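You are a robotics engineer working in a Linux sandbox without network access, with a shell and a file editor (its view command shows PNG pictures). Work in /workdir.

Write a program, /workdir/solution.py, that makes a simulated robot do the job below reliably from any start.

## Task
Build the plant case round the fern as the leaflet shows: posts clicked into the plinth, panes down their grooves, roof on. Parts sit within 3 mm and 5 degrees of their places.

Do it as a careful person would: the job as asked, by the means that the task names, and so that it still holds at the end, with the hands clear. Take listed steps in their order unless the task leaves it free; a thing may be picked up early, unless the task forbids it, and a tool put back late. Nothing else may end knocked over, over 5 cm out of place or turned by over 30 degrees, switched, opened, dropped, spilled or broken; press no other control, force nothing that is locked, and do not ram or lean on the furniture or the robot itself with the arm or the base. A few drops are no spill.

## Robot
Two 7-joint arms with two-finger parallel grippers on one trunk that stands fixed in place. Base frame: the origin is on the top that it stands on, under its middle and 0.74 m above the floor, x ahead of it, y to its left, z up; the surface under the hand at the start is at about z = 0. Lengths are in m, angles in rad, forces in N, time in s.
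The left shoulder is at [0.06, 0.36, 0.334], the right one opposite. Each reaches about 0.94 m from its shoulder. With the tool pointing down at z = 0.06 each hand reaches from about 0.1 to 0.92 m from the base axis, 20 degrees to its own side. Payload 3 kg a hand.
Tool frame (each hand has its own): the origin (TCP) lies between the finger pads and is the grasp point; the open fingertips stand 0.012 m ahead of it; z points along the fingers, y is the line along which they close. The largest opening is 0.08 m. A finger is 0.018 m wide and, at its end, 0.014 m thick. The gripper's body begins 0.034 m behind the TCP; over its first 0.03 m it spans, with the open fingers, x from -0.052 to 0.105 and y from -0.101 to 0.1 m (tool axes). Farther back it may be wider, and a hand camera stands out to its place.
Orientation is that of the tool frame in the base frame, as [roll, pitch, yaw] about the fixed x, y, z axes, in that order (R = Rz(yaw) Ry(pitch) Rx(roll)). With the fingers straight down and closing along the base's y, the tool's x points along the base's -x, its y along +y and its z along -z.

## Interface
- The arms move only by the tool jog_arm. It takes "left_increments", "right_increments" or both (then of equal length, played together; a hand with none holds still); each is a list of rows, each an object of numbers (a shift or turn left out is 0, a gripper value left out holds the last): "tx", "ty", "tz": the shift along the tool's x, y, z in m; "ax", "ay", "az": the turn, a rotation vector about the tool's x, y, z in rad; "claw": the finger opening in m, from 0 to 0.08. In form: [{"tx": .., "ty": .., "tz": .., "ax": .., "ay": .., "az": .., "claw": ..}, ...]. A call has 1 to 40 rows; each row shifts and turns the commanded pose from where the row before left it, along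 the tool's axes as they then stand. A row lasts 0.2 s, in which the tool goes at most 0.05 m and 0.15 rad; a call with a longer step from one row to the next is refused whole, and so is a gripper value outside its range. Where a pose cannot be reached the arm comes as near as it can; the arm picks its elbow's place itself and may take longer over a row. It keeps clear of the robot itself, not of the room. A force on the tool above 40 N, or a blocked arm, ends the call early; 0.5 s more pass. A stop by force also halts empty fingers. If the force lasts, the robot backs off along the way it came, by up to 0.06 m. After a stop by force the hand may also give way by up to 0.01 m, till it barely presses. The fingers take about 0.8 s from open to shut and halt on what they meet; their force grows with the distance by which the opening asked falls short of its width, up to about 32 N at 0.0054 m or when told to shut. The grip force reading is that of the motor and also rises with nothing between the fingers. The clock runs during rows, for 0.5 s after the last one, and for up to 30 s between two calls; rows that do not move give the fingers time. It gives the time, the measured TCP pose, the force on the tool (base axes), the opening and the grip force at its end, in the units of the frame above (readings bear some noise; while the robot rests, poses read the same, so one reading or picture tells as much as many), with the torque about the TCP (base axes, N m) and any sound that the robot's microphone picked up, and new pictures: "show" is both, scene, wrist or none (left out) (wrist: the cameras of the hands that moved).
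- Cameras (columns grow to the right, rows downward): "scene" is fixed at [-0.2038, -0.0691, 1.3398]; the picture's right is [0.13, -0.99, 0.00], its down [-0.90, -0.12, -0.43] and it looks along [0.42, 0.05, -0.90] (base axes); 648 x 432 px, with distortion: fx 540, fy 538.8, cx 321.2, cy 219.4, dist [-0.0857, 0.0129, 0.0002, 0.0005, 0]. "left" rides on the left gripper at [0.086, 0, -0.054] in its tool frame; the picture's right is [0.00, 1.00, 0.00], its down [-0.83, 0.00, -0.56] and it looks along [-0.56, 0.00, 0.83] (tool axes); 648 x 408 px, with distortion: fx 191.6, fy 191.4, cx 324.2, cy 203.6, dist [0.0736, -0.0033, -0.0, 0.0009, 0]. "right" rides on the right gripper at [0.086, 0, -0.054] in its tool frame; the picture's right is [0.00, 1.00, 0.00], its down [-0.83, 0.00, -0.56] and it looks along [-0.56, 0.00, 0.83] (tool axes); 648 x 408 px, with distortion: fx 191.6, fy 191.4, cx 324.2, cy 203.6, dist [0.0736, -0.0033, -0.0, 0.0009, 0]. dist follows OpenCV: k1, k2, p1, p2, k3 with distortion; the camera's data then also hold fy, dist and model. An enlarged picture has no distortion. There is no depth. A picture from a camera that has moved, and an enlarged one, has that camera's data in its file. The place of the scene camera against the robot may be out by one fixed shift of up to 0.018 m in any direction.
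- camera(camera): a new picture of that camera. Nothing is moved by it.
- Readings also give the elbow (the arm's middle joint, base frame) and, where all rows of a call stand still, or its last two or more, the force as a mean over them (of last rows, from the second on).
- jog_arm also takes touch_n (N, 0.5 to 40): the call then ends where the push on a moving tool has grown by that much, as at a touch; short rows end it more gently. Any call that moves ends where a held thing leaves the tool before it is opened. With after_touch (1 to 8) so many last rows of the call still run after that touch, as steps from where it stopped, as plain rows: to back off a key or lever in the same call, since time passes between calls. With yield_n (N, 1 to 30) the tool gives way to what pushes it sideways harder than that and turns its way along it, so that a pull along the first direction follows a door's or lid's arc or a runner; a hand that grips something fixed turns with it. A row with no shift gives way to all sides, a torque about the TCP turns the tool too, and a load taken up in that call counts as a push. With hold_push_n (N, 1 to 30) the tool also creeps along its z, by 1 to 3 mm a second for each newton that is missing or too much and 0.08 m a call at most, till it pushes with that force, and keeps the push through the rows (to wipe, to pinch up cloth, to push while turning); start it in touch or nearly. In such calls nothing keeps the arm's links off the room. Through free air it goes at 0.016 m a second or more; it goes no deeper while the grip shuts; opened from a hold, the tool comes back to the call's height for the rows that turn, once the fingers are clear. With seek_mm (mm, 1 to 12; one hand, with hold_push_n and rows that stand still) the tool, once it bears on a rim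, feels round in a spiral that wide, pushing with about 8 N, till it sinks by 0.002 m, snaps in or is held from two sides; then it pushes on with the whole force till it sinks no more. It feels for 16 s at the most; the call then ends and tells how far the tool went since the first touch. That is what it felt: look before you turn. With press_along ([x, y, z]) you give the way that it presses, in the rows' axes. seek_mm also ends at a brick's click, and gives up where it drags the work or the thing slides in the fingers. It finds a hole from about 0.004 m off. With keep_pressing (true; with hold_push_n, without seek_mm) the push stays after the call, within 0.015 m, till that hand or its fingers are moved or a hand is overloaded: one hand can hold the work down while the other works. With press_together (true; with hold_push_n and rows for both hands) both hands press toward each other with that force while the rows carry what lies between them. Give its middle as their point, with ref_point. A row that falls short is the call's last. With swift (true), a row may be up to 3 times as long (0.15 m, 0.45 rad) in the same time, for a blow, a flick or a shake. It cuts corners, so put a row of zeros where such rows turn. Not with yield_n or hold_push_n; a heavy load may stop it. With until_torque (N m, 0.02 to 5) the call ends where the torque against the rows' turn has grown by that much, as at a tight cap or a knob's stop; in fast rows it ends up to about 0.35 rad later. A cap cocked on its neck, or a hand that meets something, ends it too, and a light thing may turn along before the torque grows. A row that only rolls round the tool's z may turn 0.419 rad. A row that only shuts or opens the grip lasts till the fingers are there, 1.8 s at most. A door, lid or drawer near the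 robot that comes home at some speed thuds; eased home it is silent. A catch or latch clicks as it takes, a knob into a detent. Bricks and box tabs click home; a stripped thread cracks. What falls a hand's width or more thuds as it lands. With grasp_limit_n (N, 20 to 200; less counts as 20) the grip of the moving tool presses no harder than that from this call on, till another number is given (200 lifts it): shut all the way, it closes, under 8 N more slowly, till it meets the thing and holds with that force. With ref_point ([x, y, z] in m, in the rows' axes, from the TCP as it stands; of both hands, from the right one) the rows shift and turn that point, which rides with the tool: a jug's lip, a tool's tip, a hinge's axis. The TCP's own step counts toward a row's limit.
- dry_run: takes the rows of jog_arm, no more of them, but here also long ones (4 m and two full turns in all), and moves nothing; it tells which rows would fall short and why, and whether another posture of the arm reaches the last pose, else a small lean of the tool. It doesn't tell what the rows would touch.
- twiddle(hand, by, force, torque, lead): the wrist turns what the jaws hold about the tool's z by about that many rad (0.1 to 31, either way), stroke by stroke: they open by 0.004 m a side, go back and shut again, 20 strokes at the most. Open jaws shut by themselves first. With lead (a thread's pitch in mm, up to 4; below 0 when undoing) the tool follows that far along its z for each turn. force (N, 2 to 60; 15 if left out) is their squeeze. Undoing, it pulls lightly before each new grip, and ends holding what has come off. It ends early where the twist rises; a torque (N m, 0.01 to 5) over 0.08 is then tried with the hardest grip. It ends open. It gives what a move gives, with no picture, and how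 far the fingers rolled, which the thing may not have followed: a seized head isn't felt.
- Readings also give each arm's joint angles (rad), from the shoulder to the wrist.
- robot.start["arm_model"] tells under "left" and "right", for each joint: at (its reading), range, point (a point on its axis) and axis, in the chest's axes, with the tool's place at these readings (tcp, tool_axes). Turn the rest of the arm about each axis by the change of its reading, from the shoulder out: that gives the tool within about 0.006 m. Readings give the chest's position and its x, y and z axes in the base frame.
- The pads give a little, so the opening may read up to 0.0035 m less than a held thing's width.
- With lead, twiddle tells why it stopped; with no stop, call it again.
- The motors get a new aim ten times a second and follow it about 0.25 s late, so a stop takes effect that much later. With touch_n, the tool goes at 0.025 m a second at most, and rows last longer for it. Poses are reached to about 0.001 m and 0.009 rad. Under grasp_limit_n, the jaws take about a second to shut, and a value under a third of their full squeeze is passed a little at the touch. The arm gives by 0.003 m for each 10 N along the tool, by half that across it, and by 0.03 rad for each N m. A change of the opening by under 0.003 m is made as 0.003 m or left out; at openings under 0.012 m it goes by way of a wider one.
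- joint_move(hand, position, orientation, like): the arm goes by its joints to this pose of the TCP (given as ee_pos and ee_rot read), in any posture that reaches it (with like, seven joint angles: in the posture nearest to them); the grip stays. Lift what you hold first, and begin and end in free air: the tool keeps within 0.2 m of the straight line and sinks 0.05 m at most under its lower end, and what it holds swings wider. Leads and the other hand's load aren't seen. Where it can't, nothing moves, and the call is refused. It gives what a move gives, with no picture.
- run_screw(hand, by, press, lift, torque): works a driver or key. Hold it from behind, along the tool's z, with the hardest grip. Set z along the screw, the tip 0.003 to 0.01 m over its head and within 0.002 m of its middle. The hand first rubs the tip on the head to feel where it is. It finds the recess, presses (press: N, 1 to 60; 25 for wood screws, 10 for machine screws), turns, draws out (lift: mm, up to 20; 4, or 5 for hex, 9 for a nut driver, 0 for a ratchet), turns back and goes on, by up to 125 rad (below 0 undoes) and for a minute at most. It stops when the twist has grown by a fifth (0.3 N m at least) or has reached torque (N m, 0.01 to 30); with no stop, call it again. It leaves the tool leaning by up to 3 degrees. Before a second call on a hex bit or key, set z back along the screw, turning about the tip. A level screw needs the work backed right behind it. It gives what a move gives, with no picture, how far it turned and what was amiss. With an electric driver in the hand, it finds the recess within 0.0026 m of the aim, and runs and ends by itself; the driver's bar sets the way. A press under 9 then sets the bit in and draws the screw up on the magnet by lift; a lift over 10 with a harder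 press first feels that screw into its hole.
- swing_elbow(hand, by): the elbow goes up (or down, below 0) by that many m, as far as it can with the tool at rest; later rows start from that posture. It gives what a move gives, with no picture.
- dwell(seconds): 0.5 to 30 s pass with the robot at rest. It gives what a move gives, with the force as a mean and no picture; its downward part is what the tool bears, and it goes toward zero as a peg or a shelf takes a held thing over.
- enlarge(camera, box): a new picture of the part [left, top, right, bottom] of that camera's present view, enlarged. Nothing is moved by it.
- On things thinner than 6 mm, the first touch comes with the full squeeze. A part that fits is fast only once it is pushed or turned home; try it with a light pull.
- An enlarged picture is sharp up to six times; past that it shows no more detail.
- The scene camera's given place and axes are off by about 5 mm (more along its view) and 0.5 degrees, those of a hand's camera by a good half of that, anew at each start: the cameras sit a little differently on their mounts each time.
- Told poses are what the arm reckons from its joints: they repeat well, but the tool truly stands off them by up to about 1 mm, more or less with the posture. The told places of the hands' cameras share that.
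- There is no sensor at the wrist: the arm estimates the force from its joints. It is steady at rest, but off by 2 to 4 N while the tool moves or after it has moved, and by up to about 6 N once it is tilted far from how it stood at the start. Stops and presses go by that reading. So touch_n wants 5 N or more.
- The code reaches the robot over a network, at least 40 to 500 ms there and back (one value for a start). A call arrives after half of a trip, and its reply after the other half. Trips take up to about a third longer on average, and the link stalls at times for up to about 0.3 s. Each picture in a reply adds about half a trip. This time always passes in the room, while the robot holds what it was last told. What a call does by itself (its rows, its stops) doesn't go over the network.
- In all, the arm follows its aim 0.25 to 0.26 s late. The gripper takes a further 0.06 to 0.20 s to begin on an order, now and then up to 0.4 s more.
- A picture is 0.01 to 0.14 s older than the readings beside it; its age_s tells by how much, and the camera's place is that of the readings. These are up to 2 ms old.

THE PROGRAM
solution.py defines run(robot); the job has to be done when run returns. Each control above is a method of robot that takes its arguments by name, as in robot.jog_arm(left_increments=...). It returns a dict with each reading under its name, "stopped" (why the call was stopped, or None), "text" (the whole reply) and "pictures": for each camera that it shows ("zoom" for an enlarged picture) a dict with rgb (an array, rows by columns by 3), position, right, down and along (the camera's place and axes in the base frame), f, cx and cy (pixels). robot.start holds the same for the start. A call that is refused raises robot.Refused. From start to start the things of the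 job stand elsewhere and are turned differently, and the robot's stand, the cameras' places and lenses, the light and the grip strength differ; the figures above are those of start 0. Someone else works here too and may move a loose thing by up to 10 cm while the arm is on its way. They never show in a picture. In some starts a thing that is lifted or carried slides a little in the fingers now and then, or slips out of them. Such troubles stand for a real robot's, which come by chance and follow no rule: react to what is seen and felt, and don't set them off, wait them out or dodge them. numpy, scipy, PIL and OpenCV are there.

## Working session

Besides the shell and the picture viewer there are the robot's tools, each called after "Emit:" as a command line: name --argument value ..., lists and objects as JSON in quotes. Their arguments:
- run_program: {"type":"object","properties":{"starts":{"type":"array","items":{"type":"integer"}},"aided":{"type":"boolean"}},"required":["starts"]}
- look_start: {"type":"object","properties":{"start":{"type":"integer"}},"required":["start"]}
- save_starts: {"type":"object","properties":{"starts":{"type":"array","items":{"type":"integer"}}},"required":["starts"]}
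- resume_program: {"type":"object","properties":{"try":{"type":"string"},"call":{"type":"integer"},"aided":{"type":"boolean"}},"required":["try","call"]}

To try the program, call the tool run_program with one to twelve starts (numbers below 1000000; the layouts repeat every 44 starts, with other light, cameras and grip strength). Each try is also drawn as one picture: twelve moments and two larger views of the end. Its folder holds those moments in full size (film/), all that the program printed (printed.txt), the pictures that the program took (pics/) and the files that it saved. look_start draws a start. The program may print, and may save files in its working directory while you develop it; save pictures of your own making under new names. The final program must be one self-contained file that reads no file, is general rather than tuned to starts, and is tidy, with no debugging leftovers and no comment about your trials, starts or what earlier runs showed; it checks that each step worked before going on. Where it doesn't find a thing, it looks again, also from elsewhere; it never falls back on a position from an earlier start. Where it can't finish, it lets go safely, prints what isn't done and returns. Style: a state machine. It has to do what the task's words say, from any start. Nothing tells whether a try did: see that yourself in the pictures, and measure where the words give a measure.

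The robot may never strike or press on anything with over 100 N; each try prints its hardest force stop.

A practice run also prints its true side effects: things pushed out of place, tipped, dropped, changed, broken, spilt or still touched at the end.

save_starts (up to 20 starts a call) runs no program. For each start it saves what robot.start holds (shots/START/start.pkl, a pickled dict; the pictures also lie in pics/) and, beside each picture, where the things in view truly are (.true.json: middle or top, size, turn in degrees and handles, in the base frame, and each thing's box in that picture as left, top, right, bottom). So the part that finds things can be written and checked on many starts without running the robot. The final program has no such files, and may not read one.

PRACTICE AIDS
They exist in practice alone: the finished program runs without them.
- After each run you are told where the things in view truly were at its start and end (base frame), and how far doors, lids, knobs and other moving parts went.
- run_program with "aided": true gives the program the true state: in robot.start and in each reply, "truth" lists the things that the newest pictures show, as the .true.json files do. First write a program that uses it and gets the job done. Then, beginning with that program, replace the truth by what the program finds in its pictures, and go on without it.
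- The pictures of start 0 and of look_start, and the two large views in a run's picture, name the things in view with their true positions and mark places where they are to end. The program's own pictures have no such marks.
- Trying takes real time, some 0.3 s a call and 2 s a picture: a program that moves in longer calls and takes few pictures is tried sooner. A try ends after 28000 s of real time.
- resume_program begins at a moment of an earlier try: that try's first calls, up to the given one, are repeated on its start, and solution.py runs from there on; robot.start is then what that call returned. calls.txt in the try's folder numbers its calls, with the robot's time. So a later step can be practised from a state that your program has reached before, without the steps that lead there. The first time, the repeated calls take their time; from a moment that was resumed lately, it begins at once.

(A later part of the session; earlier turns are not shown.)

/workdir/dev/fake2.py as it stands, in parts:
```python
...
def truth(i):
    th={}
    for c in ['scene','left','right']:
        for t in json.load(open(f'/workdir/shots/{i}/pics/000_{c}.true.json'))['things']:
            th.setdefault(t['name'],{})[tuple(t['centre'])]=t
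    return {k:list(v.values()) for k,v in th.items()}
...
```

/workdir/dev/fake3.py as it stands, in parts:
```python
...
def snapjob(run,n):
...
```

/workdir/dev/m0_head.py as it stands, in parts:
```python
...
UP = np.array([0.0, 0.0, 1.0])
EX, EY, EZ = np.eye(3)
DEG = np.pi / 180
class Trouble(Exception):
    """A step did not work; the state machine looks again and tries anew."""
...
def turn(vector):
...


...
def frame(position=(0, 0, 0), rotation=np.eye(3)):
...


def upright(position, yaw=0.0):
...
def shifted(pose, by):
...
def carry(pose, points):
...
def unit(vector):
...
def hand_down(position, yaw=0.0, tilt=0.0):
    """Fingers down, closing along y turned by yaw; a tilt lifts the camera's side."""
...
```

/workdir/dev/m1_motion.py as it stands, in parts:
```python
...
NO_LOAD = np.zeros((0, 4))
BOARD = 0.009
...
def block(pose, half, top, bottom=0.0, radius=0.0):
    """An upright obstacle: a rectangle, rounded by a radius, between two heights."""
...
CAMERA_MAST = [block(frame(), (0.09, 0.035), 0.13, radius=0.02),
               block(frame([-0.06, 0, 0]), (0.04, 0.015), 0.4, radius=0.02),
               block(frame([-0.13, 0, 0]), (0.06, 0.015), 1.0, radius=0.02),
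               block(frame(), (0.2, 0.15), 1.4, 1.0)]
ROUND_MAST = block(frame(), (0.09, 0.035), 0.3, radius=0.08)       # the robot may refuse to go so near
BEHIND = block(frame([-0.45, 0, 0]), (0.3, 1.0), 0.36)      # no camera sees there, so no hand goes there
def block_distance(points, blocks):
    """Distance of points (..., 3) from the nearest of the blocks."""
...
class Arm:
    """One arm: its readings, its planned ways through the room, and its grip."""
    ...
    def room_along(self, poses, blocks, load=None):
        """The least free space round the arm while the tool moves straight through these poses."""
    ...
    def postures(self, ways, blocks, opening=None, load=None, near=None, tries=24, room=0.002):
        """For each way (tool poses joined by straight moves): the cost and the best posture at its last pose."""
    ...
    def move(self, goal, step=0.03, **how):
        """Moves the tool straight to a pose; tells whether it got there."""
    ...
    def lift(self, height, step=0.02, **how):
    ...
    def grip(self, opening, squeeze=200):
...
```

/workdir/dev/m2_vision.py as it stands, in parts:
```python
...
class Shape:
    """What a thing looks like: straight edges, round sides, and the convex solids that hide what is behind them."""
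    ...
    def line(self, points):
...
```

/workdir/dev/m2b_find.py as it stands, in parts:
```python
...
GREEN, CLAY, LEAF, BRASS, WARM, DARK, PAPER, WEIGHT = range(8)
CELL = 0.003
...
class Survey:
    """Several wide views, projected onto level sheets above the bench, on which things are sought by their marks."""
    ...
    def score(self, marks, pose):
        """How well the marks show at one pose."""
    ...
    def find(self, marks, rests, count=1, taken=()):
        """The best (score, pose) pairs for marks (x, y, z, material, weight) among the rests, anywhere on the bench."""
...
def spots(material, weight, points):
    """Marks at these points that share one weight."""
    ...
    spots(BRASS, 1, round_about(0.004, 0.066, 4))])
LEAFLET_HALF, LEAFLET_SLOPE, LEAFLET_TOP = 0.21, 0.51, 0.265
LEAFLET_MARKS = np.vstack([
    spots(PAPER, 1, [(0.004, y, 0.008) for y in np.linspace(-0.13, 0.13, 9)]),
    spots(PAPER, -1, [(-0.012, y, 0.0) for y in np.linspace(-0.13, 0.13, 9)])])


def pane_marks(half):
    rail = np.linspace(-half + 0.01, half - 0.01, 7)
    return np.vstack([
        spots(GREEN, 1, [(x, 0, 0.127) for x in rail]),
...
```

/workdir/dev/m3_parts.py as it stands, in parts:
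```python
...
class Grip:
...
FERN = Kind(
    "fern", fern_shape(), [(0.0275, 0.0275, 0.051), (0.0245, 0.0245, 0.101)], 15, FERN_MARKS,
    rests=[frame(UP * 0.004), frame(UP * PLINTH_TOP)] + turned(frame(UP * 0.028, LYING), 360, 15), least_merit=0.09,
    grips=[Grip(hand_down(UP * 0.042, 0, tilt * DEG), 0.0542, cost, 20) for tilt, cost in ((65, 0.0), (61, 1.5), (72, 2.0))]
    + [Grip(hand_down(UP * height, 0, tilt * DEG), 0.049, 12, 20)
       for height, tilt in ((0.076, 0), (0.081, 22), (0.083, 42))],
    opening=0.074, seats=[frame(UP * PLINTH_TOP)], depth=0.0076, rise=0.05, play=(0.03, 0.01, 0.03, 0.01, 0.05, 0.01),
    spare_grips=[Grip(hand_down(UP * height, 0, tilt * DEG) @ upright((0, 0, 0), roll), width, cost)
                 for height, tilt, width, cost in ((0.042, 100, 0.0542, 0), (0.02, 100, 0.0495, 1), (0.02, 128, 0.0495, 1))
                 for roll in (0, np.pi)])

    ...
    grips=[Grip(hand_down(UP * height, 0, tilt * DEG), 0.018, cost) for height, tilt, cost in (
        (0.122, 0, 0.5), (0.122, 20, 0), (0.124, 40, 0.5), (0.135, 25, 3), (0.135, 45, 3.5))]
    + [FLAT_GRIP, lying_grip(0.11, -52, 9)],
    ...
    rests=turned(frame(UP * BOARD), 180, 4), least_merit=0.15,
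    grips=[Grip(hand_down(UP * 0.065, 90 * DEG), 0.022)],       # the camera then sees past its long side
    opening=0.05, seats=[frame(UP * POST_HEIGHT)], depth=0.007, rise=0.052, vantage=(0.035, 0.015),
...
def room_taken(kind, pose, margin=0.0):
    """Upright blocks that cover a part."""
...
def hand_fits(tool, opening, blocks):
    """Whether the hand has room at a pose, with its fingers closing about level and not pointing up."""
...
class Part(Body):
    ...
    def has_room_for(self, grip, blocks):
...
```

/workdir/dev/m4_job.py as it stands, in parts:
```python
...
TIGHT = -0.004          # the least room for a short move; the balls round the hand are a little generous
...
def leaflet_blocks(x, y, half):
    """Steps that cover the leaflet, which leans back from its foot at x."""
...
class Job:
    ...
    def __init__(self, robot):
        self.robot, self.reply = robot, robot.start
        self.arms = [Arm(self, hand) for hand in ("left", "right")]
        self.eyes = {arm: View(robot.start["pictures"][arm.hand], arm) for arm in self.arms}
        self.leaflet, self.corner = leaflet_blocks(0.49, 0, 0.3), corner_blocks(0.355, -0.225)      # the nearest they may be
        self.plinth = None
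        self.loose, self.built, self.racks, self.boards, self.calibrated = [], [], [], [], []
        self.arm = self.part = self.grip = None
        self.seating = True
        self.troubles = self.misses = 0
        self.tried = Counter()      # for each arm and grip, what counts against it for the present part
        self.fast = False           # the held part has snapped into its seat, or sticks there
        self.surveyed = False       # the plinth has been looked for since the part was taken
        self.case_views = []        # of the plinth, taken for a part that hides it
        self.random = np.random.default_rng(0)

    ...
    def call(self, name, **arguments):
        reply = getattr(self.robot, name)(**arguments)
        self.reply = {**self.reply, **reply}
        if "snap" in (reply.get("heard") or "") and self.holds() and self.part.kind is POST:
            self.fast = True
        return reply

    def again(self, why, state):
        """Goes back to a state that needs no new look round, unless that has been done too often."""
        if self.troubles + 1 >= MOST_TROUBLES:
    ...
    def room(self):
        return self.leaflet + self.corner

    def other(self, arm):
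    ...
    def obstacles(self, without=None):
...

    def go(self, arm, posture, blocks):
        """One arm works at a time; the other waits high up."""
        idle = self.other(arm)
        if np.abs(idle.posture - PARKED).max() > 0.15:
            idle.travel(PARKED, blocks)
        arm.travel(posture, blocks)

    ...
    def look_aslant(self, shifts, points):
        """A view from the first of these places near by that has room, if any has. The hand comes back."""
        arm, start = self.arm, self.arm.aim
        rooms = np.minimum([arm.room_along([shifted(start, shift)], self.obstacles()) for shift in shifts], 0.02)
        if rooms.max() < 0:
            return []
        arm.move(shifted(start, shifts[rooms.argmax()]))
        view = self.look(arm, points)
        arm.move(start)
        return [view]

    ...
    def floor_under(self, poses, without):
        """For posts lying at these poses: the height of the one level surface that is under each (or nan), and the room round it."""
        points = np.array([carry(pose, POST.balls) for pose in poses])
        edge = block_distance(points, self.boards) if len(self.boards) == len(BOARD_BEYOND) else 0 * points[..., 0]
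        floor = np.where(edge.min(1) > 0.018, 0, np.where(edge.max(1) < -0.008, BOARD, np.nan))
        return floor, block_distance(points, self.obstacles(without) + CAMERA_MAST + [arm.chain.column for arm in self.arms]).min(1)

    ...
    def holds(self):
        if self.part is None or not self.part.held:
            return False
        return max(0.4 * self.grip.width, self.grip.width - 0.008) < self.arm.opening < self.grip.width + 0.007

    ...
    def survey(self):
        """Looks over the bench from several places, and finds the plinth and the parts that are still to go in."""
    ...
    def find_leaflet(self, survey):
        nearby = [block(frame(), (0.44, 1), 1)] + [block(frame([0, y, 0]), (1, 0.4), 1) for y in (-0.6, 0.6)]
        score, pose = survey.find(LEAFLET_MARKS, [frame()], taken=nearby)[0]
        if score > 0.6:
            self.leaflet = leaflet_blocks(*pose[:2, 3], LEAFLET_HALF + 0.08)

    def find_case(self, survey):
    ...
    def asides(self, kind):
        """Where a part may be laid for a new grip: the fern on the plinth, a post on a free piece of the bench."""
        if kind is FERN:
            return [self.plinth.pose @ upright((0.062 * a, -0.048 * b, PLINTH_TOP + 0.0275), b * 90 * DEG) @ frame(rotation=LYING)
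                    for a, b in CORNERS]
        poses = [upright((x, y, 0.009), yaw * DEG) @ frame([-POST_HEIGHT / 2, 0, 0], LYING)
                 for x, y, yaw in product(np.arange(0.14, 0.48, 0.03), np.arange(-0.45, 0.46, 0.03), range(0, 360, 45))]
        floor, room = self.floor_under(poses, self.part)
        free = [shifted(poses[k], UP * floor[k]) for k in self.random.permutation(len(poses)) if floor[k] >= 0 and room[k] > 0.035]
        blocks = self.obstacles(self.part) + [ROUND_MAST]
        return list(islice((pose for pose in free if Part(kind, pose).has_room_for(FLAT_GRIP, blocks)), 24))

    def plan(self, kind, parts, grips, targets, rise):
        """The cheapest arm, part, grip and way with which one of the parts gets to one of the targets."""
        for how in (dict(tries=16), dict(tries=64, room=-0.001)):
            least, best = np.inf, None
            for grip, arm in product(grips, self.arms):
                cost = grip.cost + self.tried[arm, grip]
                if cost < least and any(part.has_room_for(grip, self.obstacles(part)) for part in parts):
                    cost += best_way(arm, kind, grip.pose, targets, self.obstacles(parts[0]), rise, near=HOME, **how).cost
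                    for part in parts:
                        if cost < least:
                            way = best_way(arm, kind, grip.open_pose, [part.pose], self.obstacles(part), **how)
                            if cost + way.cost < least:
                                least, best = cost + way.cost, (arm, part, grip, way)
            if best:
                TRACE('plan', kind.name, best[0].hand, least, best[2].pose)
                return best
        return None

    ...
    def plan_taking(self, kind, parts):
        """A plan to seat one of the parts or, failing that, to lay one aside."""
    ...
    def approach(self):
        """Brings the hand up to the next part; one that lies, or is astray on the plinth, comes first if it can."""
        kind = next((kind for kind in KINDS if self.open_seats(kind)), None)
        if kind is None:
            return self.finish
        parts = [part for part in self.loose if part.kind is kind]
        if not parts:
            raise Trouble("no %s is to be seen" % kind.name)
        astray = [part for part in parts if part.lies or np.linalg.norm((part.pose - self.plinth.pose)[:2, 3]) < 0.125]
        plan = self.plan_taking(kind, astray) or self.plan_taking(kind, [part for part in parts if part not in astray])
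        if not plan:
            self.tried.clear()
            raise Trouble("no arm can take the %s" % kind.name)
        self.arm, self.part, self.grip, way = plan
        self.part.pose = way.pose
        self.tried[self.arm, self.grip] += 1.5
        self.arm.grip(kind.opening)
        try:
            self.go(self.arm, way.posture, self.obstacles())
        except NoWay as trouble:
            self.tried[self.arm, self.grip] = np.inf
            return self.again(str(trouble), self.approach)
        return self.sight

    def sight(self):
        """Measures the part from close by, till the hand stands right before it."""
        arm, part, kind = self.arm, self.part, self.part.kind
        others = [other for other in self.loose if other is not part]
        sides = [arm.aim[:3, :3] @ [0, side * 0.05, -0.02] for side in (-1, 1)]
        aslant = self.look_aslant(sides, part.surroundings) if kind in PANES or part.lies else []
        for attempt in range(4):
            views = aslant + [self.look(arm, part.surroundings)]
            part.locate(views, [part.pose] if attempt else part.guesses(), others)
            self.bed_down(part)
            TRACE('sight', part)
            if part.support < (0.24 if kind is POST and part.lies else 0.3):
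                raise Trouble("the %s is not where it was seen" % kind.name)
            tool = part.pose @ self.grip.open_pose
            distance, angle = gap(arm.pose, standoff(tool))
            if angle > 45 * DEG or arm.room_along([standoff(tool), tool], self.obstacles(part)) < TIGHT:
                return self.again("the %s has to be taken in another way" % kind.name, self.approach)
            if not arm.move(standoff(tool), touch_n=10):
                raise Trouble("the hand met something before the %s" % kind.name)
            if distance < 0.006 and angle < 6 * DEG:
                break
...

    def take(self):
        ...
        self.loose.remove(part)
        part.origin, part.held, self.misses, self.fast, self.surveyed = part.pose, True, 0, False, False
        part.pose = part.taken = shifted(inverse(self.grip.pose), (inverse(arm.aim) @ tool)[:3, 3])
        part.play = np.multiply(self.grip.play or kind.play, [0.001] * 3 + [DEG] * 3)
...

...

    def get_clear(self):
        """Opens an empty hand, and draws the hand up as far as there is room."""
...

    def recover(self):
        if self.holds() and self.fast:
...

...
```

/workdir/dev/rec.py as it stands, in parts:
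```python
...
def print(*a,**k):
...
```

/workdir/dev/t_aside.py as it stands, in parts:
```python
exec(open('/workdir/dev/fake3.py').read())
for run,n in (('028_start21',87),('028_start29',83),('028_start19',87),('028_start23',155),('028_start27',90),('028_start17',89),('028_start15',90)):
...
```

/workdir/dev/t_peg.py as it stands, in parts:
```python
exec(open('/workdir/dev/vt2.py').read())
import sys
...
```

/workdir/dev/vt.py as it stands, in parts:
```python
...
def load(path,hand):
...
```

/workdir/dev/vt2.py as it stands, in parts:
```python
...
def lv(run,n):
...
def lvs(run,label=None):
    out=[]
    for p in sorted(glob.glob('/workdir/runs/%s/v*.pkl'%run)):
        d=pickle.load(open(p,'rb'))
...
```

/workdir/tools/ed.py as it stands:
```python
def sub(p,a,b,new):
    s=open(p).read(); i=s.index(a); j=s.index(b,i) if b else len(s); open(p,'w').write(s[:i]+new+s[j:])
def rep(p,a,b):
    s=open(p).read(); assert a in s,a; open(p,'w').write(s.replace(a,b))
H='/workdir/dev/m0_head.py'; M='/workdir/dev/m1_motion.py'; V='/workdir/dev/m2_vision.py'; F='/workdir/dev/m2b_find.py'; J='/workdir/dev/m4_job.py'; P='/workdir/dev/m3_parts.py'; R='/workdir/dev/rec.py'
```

```bash
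cd /workdir && cat dev/t_surv3.py | head -30; cat > dev/t_leaf.py <<'E'
exec(open('/workdir/dev/vt2.py').read())
import sys
def leaflet_shape():
    s=Shape(); s.line([(LEAFLET_SLOPE*z,y*LEAFLET_HALF,z) for y,z in ((-1,0),(1,0),(1,LEAFLET_TOP),(-1,LEAFLET_TOP),(-1,0))]); return s
M2=np.vstack([spots(PAPER,1,[(0.004,y,0.008) for y in np.linspace(-0.2,0.2,11)]),spots(PAPER,-1,[(-0.012,y,0.0) for y in np.linspace(-0.2,0.2,11)]),
   spots(PAPER,.5,[(LEAFLET_SLOPE*z,s*0.203,z) for s in(-1,1) for z in (.02,.06,.1,.14)]),spots(PAPER,-.5,[(LEAFLET_SLOPE*z,s*0.222,z) for s in(-1,1) for z in (.02,.06,.1,.14)])])
for run in sys.argv[1:]:
    run=run.split('/')[-1]
    V=[lv(run,int(p[-7:-4])) for p in sorted(glob.glob('/workdir/runs/%s/v*.pkl'%run))[:6]]
    if len(V)<6 or any(v.label!='survey' for v in V) or V[0].n>8: continue
    i=int(run.split('start')[1])%44
    import json
    T=[t for c in('scene','left','right') for t in json.load(open(f'/workdir/shots/{i}/pics/000_{c}.true.json'))['things'] if 'leaflet' in t['name']][0]; c=np.array(T['centre'][:2])-[.0965,0]
    S=Survey(V); nearby = [block(frame(), (0.44, 1), 1)] + [block(frame([0, y, 0]), (1, 0.4), 1) for y in (-0.6, 0.6)]
    o=[]
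    for m in (LEAFLET_MARKS,M2):
        s,p=S.find(m,[frame()],taken=nearby)[0]; o.append('%.2f %s'%(s,np.round((p[:2,3]-c)*1000)))
    print(run,T['yaw'],*o,flush=True)
E
python3 dev/t_leaf.py runs/02[5-9]_* runs/024_* 2>&1 | tail -45
```

```text
exec(open('/workdir/dev/t_surv.py').read())
from types import SimpleNamespace as NS
exec(open('/workdir/dev/m4_job.py').read())
OUT=[]
def TRACE(*a): OUT.append(a)
def FIT(f): return f
def seat_of(kind,seat): return min(kind.seats,key=lambda s:np.abs(s-seat).sum())
for arg in sys.argv[1:]:
  if arg[0]=='-': continue
  run,_,only=arg.partition(':')
  for gi,g in enumerate(surveys(run)):
    if only and str(gi) not in only: continue
    th=things(g); S=Survey(g); t=time.time(); st=g[0].state; OUT.clear()
    j=Job.__new__(Job); j.plinth=None; j.built=[]; j.loose=[]
    j.find_room(S) if len(g)==6 else setattr(j,'room',leaflet_blocks(.49,0,.3))
    if gi and st['plinth'] is not None:
        j.plinth=Body(plinth_shape(),st['plinth'])
        for n,s in st['built']: p=Part(KIND[n],s); p.seat=seat_of(KIND[n],s); j.built.append(p)
    nb=len(j.built); j.find_case(S); tp=th['slate plinth'][0]
    print(run,gi,'built',nb,'case',['%.2f/%.2f d%.0f'%(a[2],a[1].support,1000*np.linalg.norm(a[1].pose[:2,3]-tp['centre'][:2])) for a in OUT],'fern %.2f'%S.score(FERN.marks,j.plinth.pose@FERN.seats[0]),end=' '); OUT.clear()
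    if len(g)<6: print(); continue
    j.find_parts(S)
    print('missing',[k.name for k in KINDS for _ in range(len(j.open_seats(k))-sum(p.kind is k for p in j.loose))],'%.0fs'%(time.time()-t))
    for a in OUT:
        p=a[2]; l=label(p,th); ok=p in j.loose
        if ok!=l.startswith('TRUE') or p.lies or '-v' in sys.argv or a[1]*p.support<p.kind.least_merit*1.3 and ok or not ok and a[1]*p.support>p.kind.least_merit*.8: print('    ',p.kind.name,'lies' if p.lies else '','%.2f/%.2f'%(a[1],p.support),l,'ACCEPTED' if ok else 'rejected',p.middle)
    sys.stdout.flush()
Traceback (most recent call last):
  File "/workdir/dev/t_leaf.py", line 17, in <module>
    s,p=S.find(m,[frame()],taken=nearby)[0]; o.append('%.2f %s'%(s,np.round((p[:2,3]-c)*1000)))
        ~~~~~~^^^^^^^^^^^^^^^^^^^^^^^^^^
  File "<string>", line 84, in find
ValueError: operands could not be broadcast together with shapes (257,400) (257,0) (257,400) 
```

```bash
cd /workdir && python3 - <<'E'
exec(open('tools/ed.py').read())
sub('dev/t_leaf.py',"    for m in (LEAFLET","    print(run",'''    s,p=S.find(LEAFLET_MARKS,[frame()],taken=nearby)[0]; o.append('%.2f %s'%(s,np.round((p[:2,3]-c)*1000)))
    for m in (M2,M3):
        ys=np.arange(-.1,.1,.003); sc=[S.score(m,shifted(p,EY*y)) for y in ys]; k=np.argmax(sc); o.append('| %.2f %s'%(sc[k],np.round((p[1,3]+ys[k]-c[1])*1000)))
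''')
rep('dev/t_leaf.py',"for run in sys","M3=np.vstack([spots(PAPER,w,[(0.004+LEAFLET_SLOPE*z,s*(0.21-w*d),z) for s in(-1,1) for z in (.01,.04,.07,.1,.13) for d in (.005,.011)]) for w in (1,-1)])\nfor run in sys")
E
python3 dev/t_leaf.py runs/02[5-9]_* runs/024_* 2>&1 | tail -45
```

```text
025_start0 -90.0 0.96 [ 4. -8.] | 0.87 0.0 | 0.70 0.0
025_start10 -89.0 0.94 [ 8. -5.] | 0.74 3.0 | 0.56 0.0
025_start11 -90.0 0.89 [  7. -50.] | 0.81 -3.0 | 0.74 0.0
025_start13 -90.0 0.95 [ 5. 63.] | 0.92 -4.0 | 0.78 2.0
025_start14 -90.0 0.96 [ 3. -4.] | 0.86 -5.0 | 0.68 -2.0
025_start2 -89.0 0.94 [  9. -10.] | 0.82 1.0 | 0.69 -2.0
025_start24 -90.0 0.94 [  6. -61.] | 0.88 4.0 | 0.66 1.0
025_start4 -90.0 0.95 [  4. -17.] | 0.84 3.0 | 0.59 3.0
025_start41 -90.0 0.97 [  7. -17.] | 0.86 3.0 | 0.71 0.0
025_start7 -90.0 0.90 [ 4. -8.] | 0.81 -6.0 | 0.68 0.0
025_start8 -90.0 0.96 [  7. -40.] | 0.83 -2.0 | 0.55 1.0
025_start9 -91.0 0.92 [11. 61.] | 0.78 -6.0 | 0.68 0.0
028_start15 -90.0 0.94 [  7. -11.] | 0.84 0.0 | 0.66 0.0
028_start17 -91.0 0.96 [10. 31.] | 0.91 -6.0 | 0.65 3.0
028_start18 -90.0 0.94 [  7. -58.] | 0.84 1.0 | 0.53 1.0
028_start19 -90.0 0.94 [ 13. -69.] | 0.75 2.0 | 0.49 2.0
028_start21 -89.0 0.92 [ 3. 59.] | 0.80 -2.0 | 0.62 -2.0
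028_start22 -90.0 0.87 [ 7. -6.] | 0.79 5.0 | 0.64 2.0
028_start23 -89.0 0.96 [  7. -10.] | 0.81 7.0 | 0.62 4.0
028_start25 -90.0 0.95 [  9. -74.] | 0.79 3.0 | 0.60 3.0
028_start27 -90.0 0.91 [10. 63.] | 0.78 2.0 | 0.51 2.0
028_start29 -90.0 0.93 [ 4. -2.] | 0.89 -6.0 | 0.70 0.0
029_start18 -90.0 0.94 [  7. -55.] | 0.84 1.0 | 0.54 1.0
029_start19 -90.0 0.93 [ 10. -72.] | 0.80 5.0 | 0.58 2.0
029_start21 -89.0 0.95 [ 3. 59.] | 0.82 -2.0 | 0.61 -2.0
029_start22 -90.0 0.89 [ 4. 63.] | 0.82 5.0 | 0.72 2.0
029_start23 -89.0 0.96 [  7. -10.] | 0.82 7.0 | 0.61 4.0
029_start25 -90.0 0.95 [ 9. -8.] | 0.77 3.0 | 0.62 3.0
029_start27 -90.0 0.92 [10. 63.] | 0.79 2.0 | 0.54 2.0
029_start29 -90.0 0.92 [ 4. -5.] | 0.89 -6.0 | 0.69 0.0
024_start0 -90.0 0.95 [  4. -11.] | 0.86 0.0 | 0.69 0.0
024_start1 -90.0 0.96 [ 10. -40.] | 0.81 1.0 | 0.52 1.0
024_start2 -89.0 0.94 [  9. -13.] | 0.82 1.0 | 0.68 -2.0
024_start20 -90.0 0.97 [  7. -11.] | 0.89 -3.0 | 0.70 0.0
024_start24 -90.0 0.93 [  6. -61.] | 0.87 4.0 | 0.68 4.0
024_start28 -90.0 0.93 [  5. -71.] | 0.81 0.0 | 0.65 3.0
024_start3 -90.0 0.94 [ 10. -77.] | 0.84 -9.0 | 0.72 -3.0
024_start4 -90.0 0.95 [  4. -20.] | 0.83 3.0 | 0.61 3.0
024_start41 -90.0 0.97 [  7. -77.] | 0.90 3.0 | 0.70 0.0
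024_start43 -89.0 0.88 [ 3. 62.] | 0.75 4.0 | 0.73 1.0
024_start6 -90.0 0.95 [ 8. -4.] | 0.81 -2.0 | 0.62 4.0
024_start7 -90.0 0.93 [ 4. -8.] | 0.84 -6.0 | 0.67 0.0
```

```bash
cd /workdir && python3 - <<'E'
exec(open('tools/ed.py').read())
rep(F,"""    spots(PAPER, -1, [(-0.012, y, 0.0) for y in np.linspace(-0.13, 0.13, 9)])])
""","""    spots(PAPER, -1, [(-0.012, y, 0.0) for y in np.linspace(-0.13, 0.13, 9)])])
LEAFLET_ENDS = np.vstack([
    spots(PAPER, inside, [(0.004 + LEAFLET_SLOPE * z, side * (LEAFLET_HALF - inside * off), z)
                          for side, off, z in product((-1, 1), (0.005, 0.011), np.linspace(0.01, 0.13, 5))])
    for inside in (1, -1)])
""")
rep(F,"LEAFLET_HALF, LEAFLET_SLOPE, LEAFLET_TOP = 0.21, 0.51, 0.265","LEAFLET_HALF, LEAFLET_SLOPE = 0.21, 0.51")
rep(J,"""            self.leaflet = leaflet_blocks(*pose[:2, 3], LEAFLET_HALF + 0.08)
""","""            poses = [shifted(pose, EY * y) for y in np.arange(-0.1, 0.1, CELL)]
            pose = max(poses, key=lambda pose: survey.score(LEAFLET_ENDS, pose))
            self.leaflet = leaflet_blocks(pose[0, 3] - 0.005, pose[1, 3], LEAFLET_HALF + 0.02)
""")
rep(P,"""        (0.122, 0, 0.5), (0.122, 20, 0), (0.124, 40, 0.5), (0.135, 25, 3), (0.135, 45, 3.5))]""","""        (0.122, 0, 0.5), (0.122, 20, 0), (0.124, 40, 0.5), (0.135, 25, 3), (0.135, 45, 3.5), (0.124, -25, 4))]""")
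rep(P,"""    grips=[Grip(hand_down(UP * 0.065, 90 * DEG), 0.022)],       # the camera then sees past its long side""","""    grips=[Grip(hand_down(UP * 0.065, yaw * DEG), 0.022, cost)      # the camera best sees past its long side
           for yaw, cost in ((90, 0), (50, 6), (130, 6), (0, 8))],""")
E
python3 tools/lg.py 029_start18 36 56 -a | cut -c1-220; python3 tools/lg.py 029_start27 38 46 -a | cut -c1-250; grep -l "left the tool" runs/0[2]*/log.txt
```

```text
36 approach joi right t 77.5 [0.4129, -0.1823, 0.2213] [-2.902, -0.59, -2.662] F [1.7, 1.5, 1.3] o 0.0738 {'e': '-0.6 -0.3 -0.1'} 
37 approach joi right t 79.7 [0.2028, -0.2113, 0.0709] [-3.131, -1.12, -2.105] F [-2.3, -0.2, -0.1] o 0.0738 {'e': '0.9 -0.1 0.3'} 
38 sight enlarge {'camera': 'right', 'box': [186, 100, 468, 277]} 
38 # sight <fern [175. -259.1 -1.1] rot [-0.21 -0.08 60.] sup 0.66/0> 
38 truth potted button fern [0.174, -0.261, 0.051] yaw -163.0 tilt 0 mine-true [0.9 1.9 -1.6] yaw 60.0 tilt 0.2 
39 sight jog right t 80.8 [0.2029, -0.2124, 0.066] [-3.134, -1.134, -2.102] F [0.1, 0.0, -0.5] o 0.0738 {'touch_n': 10, 'e': '0.9 -0.4 -0.3'} 
40 take jog right t 83.9 [0.1759, -0.2587, 0.0413] [-3.134, -1.133, -2.099] F [0.0, 0.8, 0.4] o 0.0738 {'touch_n': 8, 'e': '1.0 0.4 0.4'} 
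41 take jog right t 85.7 [0.1759, -0.2587, 0.0413] [-3.133, -1.133, -2.103] F [-0.4, 1.0, 0.3] o 0.0546 {'e': '1.0 0.4 0.4'} 
42 take jog right t 87.3 [0.1756, -0.2591, 0.0917] [-3.133, -1.129, -2.101] F [0.2, -0.2, 1.7] o 0.0483 {'e': '0.7 -0.0 0.8'} stopped in row 4 (right hand): the held thing left the tool 
42!! take: the fern did not come up 
43 recover jog right t 98.5 [0.1747, -0.2598, 0.3394] [3.141, -1.129, -2.094] F [-0.9, -1.1, -0.8] o 0.0444 {'touch_n': 12, 'e': '-0.2 -0.7 -0.6'} 
44 survey joi right t 100.1 [0.3429, -0.2194, 0.5058] [-2.973, -0.239, -2.592] F [0.6, 0.2, 0.9] o 0.0444 {'e': '0.0 0.3 0.4'} 
45 survey joi right t 101.7 [0.3923, -0.3608, 0.7932] [3.141, 0.637, 3.14] F [3.0, 1.2, 2.3] o 0.0444 {'e': '-0.3 -0.9 0.7'} 
46 survey joi left t 103.9 [0.3237, 0.3212, 0.3307] [-3.138, -0.389, 3.136] F [-1.3, 0.5, 0.3] o 0.0801 {'e': '-0.3 0.5 0.1'} 
47 survey camera {'camera': 'left'} 
48 survey joi left t 105.8 [0.4303, 0.271, 0.3628] [-3.14, -0.667, -3.14] F [-3.2, 0.0, -1.2] o 0.0801 {'e': '0.4 0.5 -0.1'} 
49 survey camera {'camera': 'left'} 
50 survey joi left t 107.4 [0.3385, 0.0462, 0.3494] [3.133, -0.262, -3.138] F [-2.0, 3.6, 0.4] o 0.0801 {'e': '-0.7 0.2 -0.5'} 
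51 survey camera {'camera': 'left'} 
52 survey joi left t 109.8 [0.289, 0.2216, 0.3435] [-3.138, -0.787, -3.142] F [-3.6, 1.6, -1.4] o 0.0801 {'e': '0.5 -0.7 0.5'} 
53 survey camera {'camera': 'left'} 
54 survey joi left t 111.4 [0.4153, 0.2703, 0.5338] [-3.042, -0.075, 3.114] F [-0.5, 0.0, -1.3] o 0.0801 {'e': '0.9 -0.4 -0.3'} 
55 survey joi left t 112.8 [0.3933, 0.3605, 0.7931] [3.141, 0.637, 3.14] F [-0.8, 0.1, -0.9] o 0.0801 {'e': '0.8 0.3 0.6'} 
56 survey joi right t 114.9 [0.3549, -0.3431, 0.3322] [3.138, -0.38, -3.138] F [-0.7, -2.8, -0.4] o 0.0444 {'e': '-0.2 0.2 -0.5'} 
38 sight enlarge {'camera': 'right', 'box': [183, 102, 474, 285]} 
38 # sight <fern [247.9 -222.4 8.9] rot [-0.08 0.04 105.] sup 0.51/0> 
38 truth potted button fern [0.247, -0.223, 0.06] yaw 146.0 tilt 0 mine-true [0.8 0.6 -0.6] yaw 105.0 tilt 0.1 
39 sight jog right t 94.4 [0.234, -0.1694, 0.0763] [-3.131, -1.133, -1.316] F [-3.0, 1.4, 1.7] o 0.0741 {'touch_n': 10, 'e': '0.3 0.4 0.1'} 
40 take jog right t 97.7 [0.2481, -0.2231, 0.0511] [-3.133, -1.135, -1.314] F [-3.2, 2.0, 3.3] o 0.0741 {'touch_n': 8, 'e': '0.2 -0.7 0.2'} 
41 take jog right t 99.7 [0.2487, -0.2224, 0.0512] [-3.131, -1.133, -1.316] F [-3.6, 1.3, 3.5] o 0.0545 {'e': '0.8 -0.0 0.3'} 
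42 take jog right t 101.4 [0.248, -0.2228, 0.1011] [-3.133, -1.133, -1.317] F [-2.2, 0.9, 1.3] o 0.0545 {'e': '0.1 -0.4 0.2'} 
43 carry_over joi right t 105.2 [0.2858, -0.0036, 0.1089] [-3.126, -1.136, -2.435] F [-3.0, 1.8, 3.2] o 0.0377 {'e': '-13.5 -32.5 -5.5'} stopped (right hand): the held thing left the tool 
43!! carry_over: the right arm was stopped on its way 
44 recover jog right t 106.7 [0.2855, -0.0043, 0.108] [-3.126, -1.138, -2.435] F [-2.8, 1.7, 3.5] o 0.0743 {'e': '-0.3 -0.7 -0.9'} 
45 recover jog right t 116.9 [0.2849, -0.005, 0.3397] [-3.126, -1.136, -2.435] F [-2.7, 2.7, 2.1] o 0.0743 {'touch_n': 12, 'e': '-0.9 -1.4 -1.2'} 
46 survey joi right t 119.0 [0.4483, -0.1312, 0.5252] [-3.115, -0.26, -2.838] F [-1.0, 1.8, -0.5] o 0.0743 {'e': '1.0 -0.6 0.8'} 
runs/020_start24/log.txt
runs/024_start0/log.txt
runs/024_start2/log.txt
runs/025_start0/log.txt
runs/025_start2/log.txt
runs/028_start17/log.txt
runs/028_start23/log.txt
runs/029_start18/log.txt
runs/029_start23/log.txt
runs/029_start27/log.txt
```

```bash
cd /workdir && grep -h "left the tool" runs/0[2]*/log.txt | sed 's/.*F \[[^]]*\]//' | cut -c1-120; python3 - <<'E'
exec(open('tools/ed.py').read())
# slips
rep(J,"""            self.fast = True
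        return reply
""","""            self.fast = True
        if "left the tool" in (reply.get("stopped") or ""):
            self.slipped = True
        return reply
""")
rep(J,"        self.surveyed = False ","        self.slipped = False        # it has slipped from its grip\n        self.surveyed = False ")
rep(J,"        if self.part is None or not self.part.held:","        if self.part is None or not self.part.held or self.slipped:")
rep(J,"        part.origin, part.held, self.misses, self.fast, self.surveyed = part.pose, True, 0, False, False\n","        part.origin, part.held, self.misses = part.pose, True, 0\n        self.fast = self.slipped = self.surveyed = False\n")
sub(J,"    def get_clear(self):","    def recover(self):",'''    def rise_or_sink(self, heights, step, touch):
        """Moves the hand up or down by the first of the heights for which it has room."""
        arm, blocks = self.arm, self.obstacles(self.part)
        room = min(0.0, arm.room_along([arm.pose], blocks, NO_LOAD)) + TIGHT
        for height in heights:
            if arm.room_along([shifted(arm.pose, UP * height)], blocks, NO_LOAD) > room:
                return arm.lift(height, step, touch_n=touch)

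    def get_clear(self):
        """Eases down what has slipped and still hangs in the fingers, opens them, and draws the hand up."""
        arm, part = self.arm, self.part
        if not self.holds():
            if part and part.held and arm.opening > 0.6 * self.grip.width:
                self.rise_or_sink((-0.16, -0.12, -0.08, -0.06, -0.04, -0.02), 0.005, 5)
            self.part, arm.load = None, NO_LOAD
            arm.grip(max(arm.opening, part.kind.opening if part else 0))
        left = 0.34 - arm.pose[2, 3]
        self.rise_or_sink([height for height in (left, 0.1, 0.05) if 0 < height <= left], 0.02, 12)

''')
rep(J,"        arm.move(shifted(start, shifts[rooms.argmax()]))\n","        arm.move(shifted(start, shifts[rooms.argmax()]), touch_n=12)\n")
# push
rep(J,"""        if not plan:
            self.tried.clear()
            raise Trouble("no arm can take the %s" % kind.name)
""","""        if not plan:
            self.tried.clear()
            self.part = next((part for part in parts if part.lies), None)
            if self.part:
                return self.push
            raise Trouble("no arm can take the %s" % kind.name)
""")
rep(J,"    def sight(self):",'''    def pushes(self, part):
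        """The shifts that move no other thing and after which a lying part has room for a grip."""
        blocks = self.obstacles(part) + self.robot_blocks() + [board[:6] + [0, BOARD] for board in self.boards]
        balls = carry(part.pose, part.kind.balls)
        least = [min(block_distance(balls, [one]).min(), 0.02) - 0.002 for one in blocks]
        for heading, length in product(range(0, 360, 20), (0.05, 0.09, 0.13)):
            shift = turn(UP * heading * DEG) @ EX * length
            swept = balls + np.linspace(0, 1, 9)[:, None, None] * shift
            if all(block_distance(swept, [one]).min() > room for one, room in zip(blocks, least)):
                moved = Part(part.kind, shifted(part.pose, shift))
                if moved.has_room_for(part.kind.spare_grips[0], blocks + [ROUND_MAST]):
                    yield shift

    def push(self):
        """With the fingers shut, pushes a lying part out of a place in which no grip has room."""
        part, ways, extra = self.part, [], []
        blocks = self.obstacles(part) + self.robot_blocks() + [board[:6] + [0, BOARD] for board in self.boards]
        for shift in self.pushes(part):
            back = ((carry(part.pose, part.kind.corners) - part.middle) @ unit(shift)).min() - 0.022
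            for yaw, tilt in product(range(0, 360, 45), (0, 30, -30)):
                start = hand_down(part.middle + back * unit(shift) + UP * 0.01, yaw * DEG, tilt * DEG)
                end = shifted(start, shift + 0.012 * unit(shift))
                if hand_fits(start, 0, blocks + room_taken(part.kind, part.pose)) and hand_fits(end, 0, blocks):
                    ways.append([shifted(end, UP * 0.07), end, start, shifted(start, UP * 0.07)])
                    extra.append(self.random.uniform(0, 2))
        ways = [ways[k] for k in self.random.permutation(len(ways))[:60]]
        choices = [(arm, *arm.postures(ways, self.obstacles(part), 0.0)) for arm in self.arms if ways]
        if not any(np.isfinite(costs).any() for _, costs, _ in choices):
            raise Trouble("no arm can take the %s" % part.kind.name)
        self.arm, costs, postures = min(choices, key=lambda choice: choice[1].min())
        _, end, start, _ = ways[costs.argmin()]
        self.arm.grip(0.0)
        self.go(self.arm, postures[costs.argmin()], self.obstacles())
        if self.arm.move(start, 0.01, touch_n=6):
            self.arm.move(end, 0.005, touch_n=8)
            self.arm.move(shifted(self.arm.aim, 0.01 * unit((start - end)[:3, 3]) + UP * 0.01))
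        self.part = None
        raise Trouble("the %s lay too tight for a grip" % part.kind.name)

    def sight(self):''')
rep(J,"                    extra.append(self.random.uniform(0, 2))\n","")
rep(J,"part, ways, extra = self.part, [], []","part, ways = self.part, []")
rep(J,"    def go(self, arm,",'''    def robot_blocks(self):
        return CAMERA_MAST + [arm.chain.column for arm in self.arms]

    def go(self, arm,''')
rep(J,"self.obstacles(without) + CAMERA_MAST + [arm.chain.column for arm in self.arms]).min(1)","self.obstacles(without) + self.robot_blocks()).min(1)")
rep(P,"""    spare_grips=[Grip(hand_down(UP * height, 0, tilt * DEG) @ upright((0, 0, 0), roll), width, cost)
                 for height, tilt, width, cost in ((0.042, 100, 0.0542, 0), (0.02, 100, 0.0495, 1), (0.02, 128, 0.0495, 1))
""","""    spare_grips=[Grip(hand_down(UP * height, 0, tilt * DEG) @ upright(-EZ * back, roll), width, cost)
                 for height, tilt, back, width, cost in ((0.042, 100, 0, 0.0542, 0), (0.02, 100, 0, 0.0495, 1),
                                                         (0.02, 128, 0, 0.0495, 1), (0.042, 90, 0.007, 0.0542, 3))
""")
E
ls runs/029_start18/s*.pkl runs/029_start27/s*.pkl | tr '\n' ' '
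```

```text
 o 0.0 {'e': '-101.9 71.3 -120.9'} stopped (right hand): the held thing left the tool HEARD thud
 o 0.0799 {'e': '69.1 39.1 462.0'} stopped (right hand): the held thing left the tool HEARD thud, thud
 o 0.0 {'e': '0.1 0.4 -51.1'} stopped in row 8 (right hand): the held thing left the tool HEARD thud
 o 0.0 {'e': '-69.8 104.6 -96.2'} stopped (right hand): the held thing left the tool 
 o 0.0 {'e': '-27.8 88.9 -63.9'} stopped (right hand): the held thing left the tool 
 o 0.0 {'e': '-0.1 -0.2 -1.1'} stopped in row 5 (right hand): the held thing left the tool 
 o 0.0311 {'e': '-52.0 -131.5 -12.2'} stopped (right hand): the held thing left the tool 
 o 0.0 {'e': '0.1 -0.3 0.6'} stopped in row 4 (right hand): the held thing left the tool 
 o 0.0483 {'e': '0.7 -0.0 0.8'} stopped in row 4 (right hand): the held thing left the tool 
 o 0.0 {'e': '-0.5 -0.1 -0.6'} stopped in row 4 (right hand): the held thing left the tool 
 o 0.0377 {'e': '-13.5 -32.5 -5.5'} stopped (right hand): the held thing left the tool 
runs/029_start18/s031.pkl runs/029_start18/s063.pkl runs/029_start18/s085.pkl runs/029_start18/s106.pkl runs/029_start18/s128.pkl runs/029_start18/s150.pkl runs/029_start18/s171.pkl runs/029_start18/start.pkl runs/029_start27/s031.pkl runs/029_start27/s065.pkl runs/029_start27/s087.pkl runs/029_start27/s108.pkl runs/029_start27/s130.pkl runs/029_start27/s152.pkl runs/029_start27/s173.pkl runs/029_start27/start.pkl 
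```

```bash
cd /workdir && python3 - <<'E'
exec(open('tools/ed.py').read())
rep(J,"""        if not self.holds():
            if part and part.held and arm.opening > 0.6 * self.grip.width:
                self.rise_or_sink((-0.16, -0.12, -0.08, -0.06, -0.04, -0.02), 0.005, 5)
            self.part, arm.load = None, NO_LOAD
            arm.grip(max(arm.opening, part.kind.opening if part else 0))
""","""        if part and not self.holds():
            if part.held and arm.opening > 0.6 * self.grip.width:
                self.rise_or_sink((-0.16, -0.12, -0.08, -0.06, -0.04, -0.02), 0.005, 5)
            part.held, arm.load = False, NO_LOAD
            arm.grip(max(arm.opening, part.kind.opening))
""")
E
cat > dev/t_x.py <<'E'
exec(open('/workdir/dev/fake3.py').read())
for run,n in (('029_start18',63),('029_start27',65)):
    j=snapjob(run,n); f=[p for p in j.loose if p.kind is FERN][0]; print(run,f.middle,f.pose[:3,2],len(j.boards))
    t=time.time(); p=j.plan_taking(FERN,[f]); print('plan',p and (p[0].hand,j.seating,p[2].cost),time.time()-t)
    t=time.time(); print(np.array(list(j.pushes(f))).T,time.time()-t)
    j.part=f
    def call(name,**k): raise KeyError(name)
    j.call=call; t=time.time()
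    _p=Arm.postures
    def post(a,ways,*x,**k):
        c,q=_p(a,ways,*x,**k); print(a.hand,len(ways),np.isfinite(c).sum(),c.min(),ways[c.argmin()][2][:3,2:].T,ways[c.argmin()][1][:3,3]); return c,q
    Arm.postures=post
    try: j.push()
    except Exception as e: print(repr(e),time.time()-t)
    Arm.postures=_p
E
python3 dev/t_x.py
```

```text
Traceback (most recent call last):
  File "/workdir/dev/t_x.py", line 3, in <module>
    j=snapjob(run,n); f=[p for p in j.loose if p.kind is FERN][0]; print(run,f.middle,f.pose[:3,2],len(j.boards))
                        ~~~~~~~~~~~~~~~~~~~~~~~~~~~~~~~~~~~~~~^^^
IndexError: list index out of range
```

```bash
cd /workdir && grep -n '!!' runs/029_start18/log.txt | cut -c1-100 | head; grep -n '!!' runs/029_start27/log.txt | cut -c1-100 | head; grep -A1 "found.*fern" runs/029_start18/log.txt | sed -n 7,30p | cut -c1-170
```

```text
1:!! {'kind': 'post', 'nth': 1, 'frac': 0.41476866943865864}
143:!! take: the fern did not come up
211:!! approach: no fern is to be seen
286:!! approach: no arm can take the fern
354:!! approach: no arm can take the fern
425:!! approach: no arm can take the fern
498:!! approach: no arm can take the fern
570:!! approach: no arm can take the fern
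571:!! not done: fern, post, post, post, post, long pane, long pane, short pane, short pane, roof
576:!! t 303.5 calls 175 cpu 83 MB 404
1:!! {'kind': 'post', 'nth': 1, 'frac': 0.3025971816359425}
130:!! carry_over: the right arm was stopped on its way
201:!! approach: no arm can take the fern
274:!! approach: no arm can take the fern
338:!! approach: no arm can take the fern
411:!! approach: no arm can take the fern
486:!! approach: no arm can take the fern
556:!! approach: no arm can take the fern
557:!! not done: fern, post, post, post, post, long pane, long pane, short pane, short pane, roof
562:!! t 496.4 calls 177 cpu 245 MB 414
    truth potted button fern [0.174, -0.261, 0.051] yaw -163.0 tilt 0 mine-true [0.8 2.8 2.1] yaw -0.0 tilt 0.6
  # found 0.4039 <fern [ 182.6 -229.2   30.5] rot [180.    81.39  75.36] sup 0.21/0>
    truth potted button fern [0.174, -0.261, 0.051] yaw -163.0 tilt 0 mine-true [ -4.  -16.5 -28. ] yaw 75.4 tilt 98.6
  # found 0.4028 <fern [212.7 603.2  31.6] rot [180.    88.97 -59.46] sup 0.04/0>
    truth potted button fern [0.174, -0.261, 0.051] yaw -163.0 tilt 0 mine-true [ 13.1 907.7 -20.3] yaw -59.5 tilt 91.0
--
  # found 0.4010 <fern [206.9 600.   37.7] rot [180.    80.29 -73.78] sup 0.07/0>
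    truth potted button fern [0.252, -0.196, 0.296] yaw 134.0 tilt 21 mine-true [ -59.   843.8 -266.8] yaw -73.8 tilt 99.7
--
  # found 0.7235 <fern [ 308.2 -230.7   32.8] rot [-180.     89.85  169.1 ] sup 0.45/0>
    truth potted button fern [0.357, -0.242, 0.036] yaw -100.0 tilt 90 mine-true [ 0.7  1.7 -3.4] yaw 169.1 tilt 90.1
  # found 0.5101 <fern [ 332.5 -228.6   19.8] rot [0.13 0.16 0.  ] sup 0.14/0>
    truth potted button fern [0.357, -0.242, 0.036] yaw -100.0 tilt 90 mine-true [-24.4  13.3  34.3] yaw 0.0 tilt 0.2
  # found 0.4433 <fern [ 306.4 -262.9   27.1] rot [ 0.   88.95  9.52] sup 0.18/0>
    truth potted button fern [0.357, -0.242, 0.036] yaw -100.0 tilt 90 mine-true [ -0.8 -12.5  -8. ] yaw 9.5 tilt 88.9
--
  # found 0.7522 <fern [ 307.5 -230.5   32.1] rot [-180.     88.36  168.2 ] sup 0.41/0>
    truth potted button fern [0.357, -0.242, 0.036] yaw -100.0 tilt 90 mine-true [-0.1  1.2 -5.4] yaw 168.2 tilt 91.6
  # found 0.5323 <fern [ 334.6 -234.    21.3] rot [ 0.09 -0.02 -0.  ] sup 0.18/0>
    truth potted button fern [0.357, -0.242, 0.036] yaw -100.0 tilt 90 mine-true [-22.4   8.   35.8] yaw -0.0 tilt 0.1
  # found 0.4858 <fern [ 310.2 -265.7   28. ] rot [ 0.   89.07 15.25] sup 0.12/0>
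    truth potted button fern [0.357, -0.242, 0.036] yaw -100.0 tilt 90 mine-true [  2.  -10.5  -7.2] yaw 15.2 tilt 89.1
--
  # found 0.7503 <fern [ 307.6 -230.6   31.8] rot [180.    89.59 168.68] sup 0.39/0>
```

```bash
cd /workdir && sed -i "s/('029_start18',63)/('029_start18',85)/" dev/t_x.py && python3 dev/t_x.py
```

```text
029_start18 [ 0.358 -0.24   0.033] [ 0.982 -0.189 -0.003] 2
plan None 0.213179349899292
[[ 0.025  0.045  0.016 -0.016 -0.045 -0.038 -0.069 -0.1   -0.122]
 [ 0.043  0.078  0.089  0.089  0.078  0.032  0.058  0.084  0.044]
 [ 0.     0.     0.     0.     0.     0.     0.     0.     0.   ]] 0.07390165328979492
Trouble('no arm can take the fern') 0.13563847541809082
029_start27 [ 0.123 -0.021  0.028] [-0.507 -0.862 -0.013] 2
plan None 34.029218912124634
[] 0.0993809700012207
Trouble('no arm can take the fern') 0.10007691383361816
```

```bash
cd /workdir && python3 - <<'E'
exec(open('tools/ed.py').read())
sub(J,"    def pushes(self, part):","    def sight(self):",'''    def pushes(self, part, blocks):
        """Ways, backwards, in which the shut fingers push a lying part, and nothing else, to where a grip has room."""
        balls, own = carry(part.pose, part.kind.balls), room_taken(part.kind, part.pose)
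        least = [min(block_distance(balls, [one]).min(), 0.02) - 0.002 for one in blocks]
        for heading, length in product(range(0, 360, 20), (0.05, 0.09, 0.13)):
            way = turn(UP * heading * DEG) @ EX
            swept = balls + np.linspace(0, length, 9)[:, None, None] * way
            if any(block_distance(swept, [one]).min() < room for one, room in zip(blocks, least)):
                continue
            moved = Part(part.kind, shifted(part.pose, length * way))
            if not any(moved.has_room_for(grip, blocks) for grip in part.kind.spare_grips[:6]):
                continue
            line = part.middle - np.arange(0, 0.15, 0.002)[:, None] * way
            touch = line[np.argmax(block_distance(line, own) > 0.009)] + UP * 0.012
            for yaw, tilt in product(range(0, 360, 30), (0, 25, -25, 50, -50)):
                start = hand_down(touch - 0.007 * way, yaw * DEG, tilt * DEG)
                end = shifted(start, (length + 0.007) * way)
                if hand_fits(start, 0, blocks + own) and hand_fits(end, 0, blocks):
                    yield [shifted(end, UP * 0.07), end, start, shifted(start, UP * 0.07)]

    def push(self):
        """Pushes a lying part out of a place in which no grip has room."""
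        part, boards = self.part, [board[:6] + [0, BOARD] for board in self.boards]
        ways = list(self.pushes(part, self.obstacles(part) + boards))
        ways = [ways[k] for k in self.random.permutation(len(ways))[:60]]
        choices = [(arm, *arm.postures(ways, self.obstacles(part), 0.0, room=-0.001)) for arm in self.arms if ways]
        if not any(np.isfinite(costs).any() for _, costs, _ in choices):
            raise Trouble("no arm can take the %s" % part.kind.name)
        self.arm, costs, postures = min(choices, key=lambda choice: choice[1].min())
        _, end, start, _ = ways[costs.argmin()]
        self.arm.grip(0.0)
        self.go(self.arm, postures[costs.argmin()], self.obstacles())
        if self.arm.move(start, 0.01, touch_n=6):
            self.arm.move(end, 0.005, touch_n=8)
            self.arm.move(shifted(self.arm.aim, 0.01 * unit((start - end)[:3, 3]) + UP * 0.01))
        self.part = None
        raise Trouble("the %s lay too tight for a grip" % part.kind.name)

''')
sub(J,"    def robot_blocks(self):","    def go(self, arm,","")
rep(J,"self.obstacles(without) + self.robot_blocks()).min(1)","self.obstacles(without) + self.columns).min(1)")
E
grep -n "column" dev/m*.py
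```

```text
dev/m1_motion.py:70:        self.ball_link, self.ball_at, self.ball_radius = (np.array(column) for column in zip(*balls))
dev/m1_motion.py:71:        self.column = block(frame(shoulder), (0, 0), shoulder[2] + 0.07, radius=0.101)
dev/m1_motion.py:173:        free = np.minimum(block_distance(at, blocks + CAMERA_MAST + [BEHIND, other.chain.column]), at[..., 2] - floor)
dev/m1_motion.py:175:        free[:, 7:] = np.minimum(free[:, 7:], block_distance(at[:, 7:], [self.chain.column]))
dev/m2b_find.py:77:        rows, columns = np.array(self.grid.shape[:2]) - 2 * border
dev/m2b_find.py:78:        best, which = np.full((rows, columns), -np.inf, np.float32), np.zeros((rows, columns), int)
dev/m2b_find.py:80:            score = np.zeros((rows, columns), np.float32)
dev/m2b_find.py:84:                score += np.multiply(sheet[i:i + rows, j:j + columns], weight, dtype=np.float32)
dev/m2b_find.py:87:        places = np.dstack([self.grid[border:-border, border:-border], np.zeros((rows, columns))])
dev/m4_job.py:141:        return floor, block_distance(points, self.obstacles(without) + self.columns).min(1)
```

```bash
cd /workdir && python3 - <<'E'
exec(open('tools/ed.py').read())
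rep(M,"blocks + CAMERA_MAST + [BEHIND, other.chain.column]","blocks + [other.chain.column]")
rep(J,"return self.leaflet + self.corner","return self.leaflet + self.corner + CAMERA_MAST + [BEHIND]")
rep(J,"        self.eyes = {","        self.columns = [arm.chain.column for arm in self.arms]\n        self.eyes = {")
rep(J,"part.has_room_for(grip, self.obstacles(part)) for part in parts","part.has_room_for(grip, self.obstacles(part) + self.columns) for part in parts")
rep(J,"self.obstacles(part) + boards))","self.obstacles(part) + self.columns + boards))")
rep(J,"self.obstacles(self.part) + [ROUND_MAST]","self.obstacles(self.part) + self.columns + [ROUND_MAST]")
rep('dev/t_x.py',"t=time.time(); print(np.array(list(j.pushes(f))).T,time.time()-t)","t=time.time(); W=list(j.pushes(f,j.obstacles(f)+j.columns+[b[:6]+[0,BOARD] for b in j.boards])); print(Counter(tuple(np.round((w[1]-w[2])[:2,3],2).tolist()) for w in W),time.time()-t)")
E
python3 dev/t_x.py
```

```text
029_start18 [ 0.358 -0.24   0.033] [ 0.982 -0.189 -0.003] 2
plan None 0.2561604976654053
Counter() 0.2507593631744385
Trouble('no arm can take the fern') 0.2467176914215088
029_start27 [ 0.123 -0.021  0.028] [-0.507 -0.862 -0.013] 2
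plan None 0.23439574241638184
Counter() 0.2393045425415039
Trouble('no arm can take the fern') 0.23960590362548828
```

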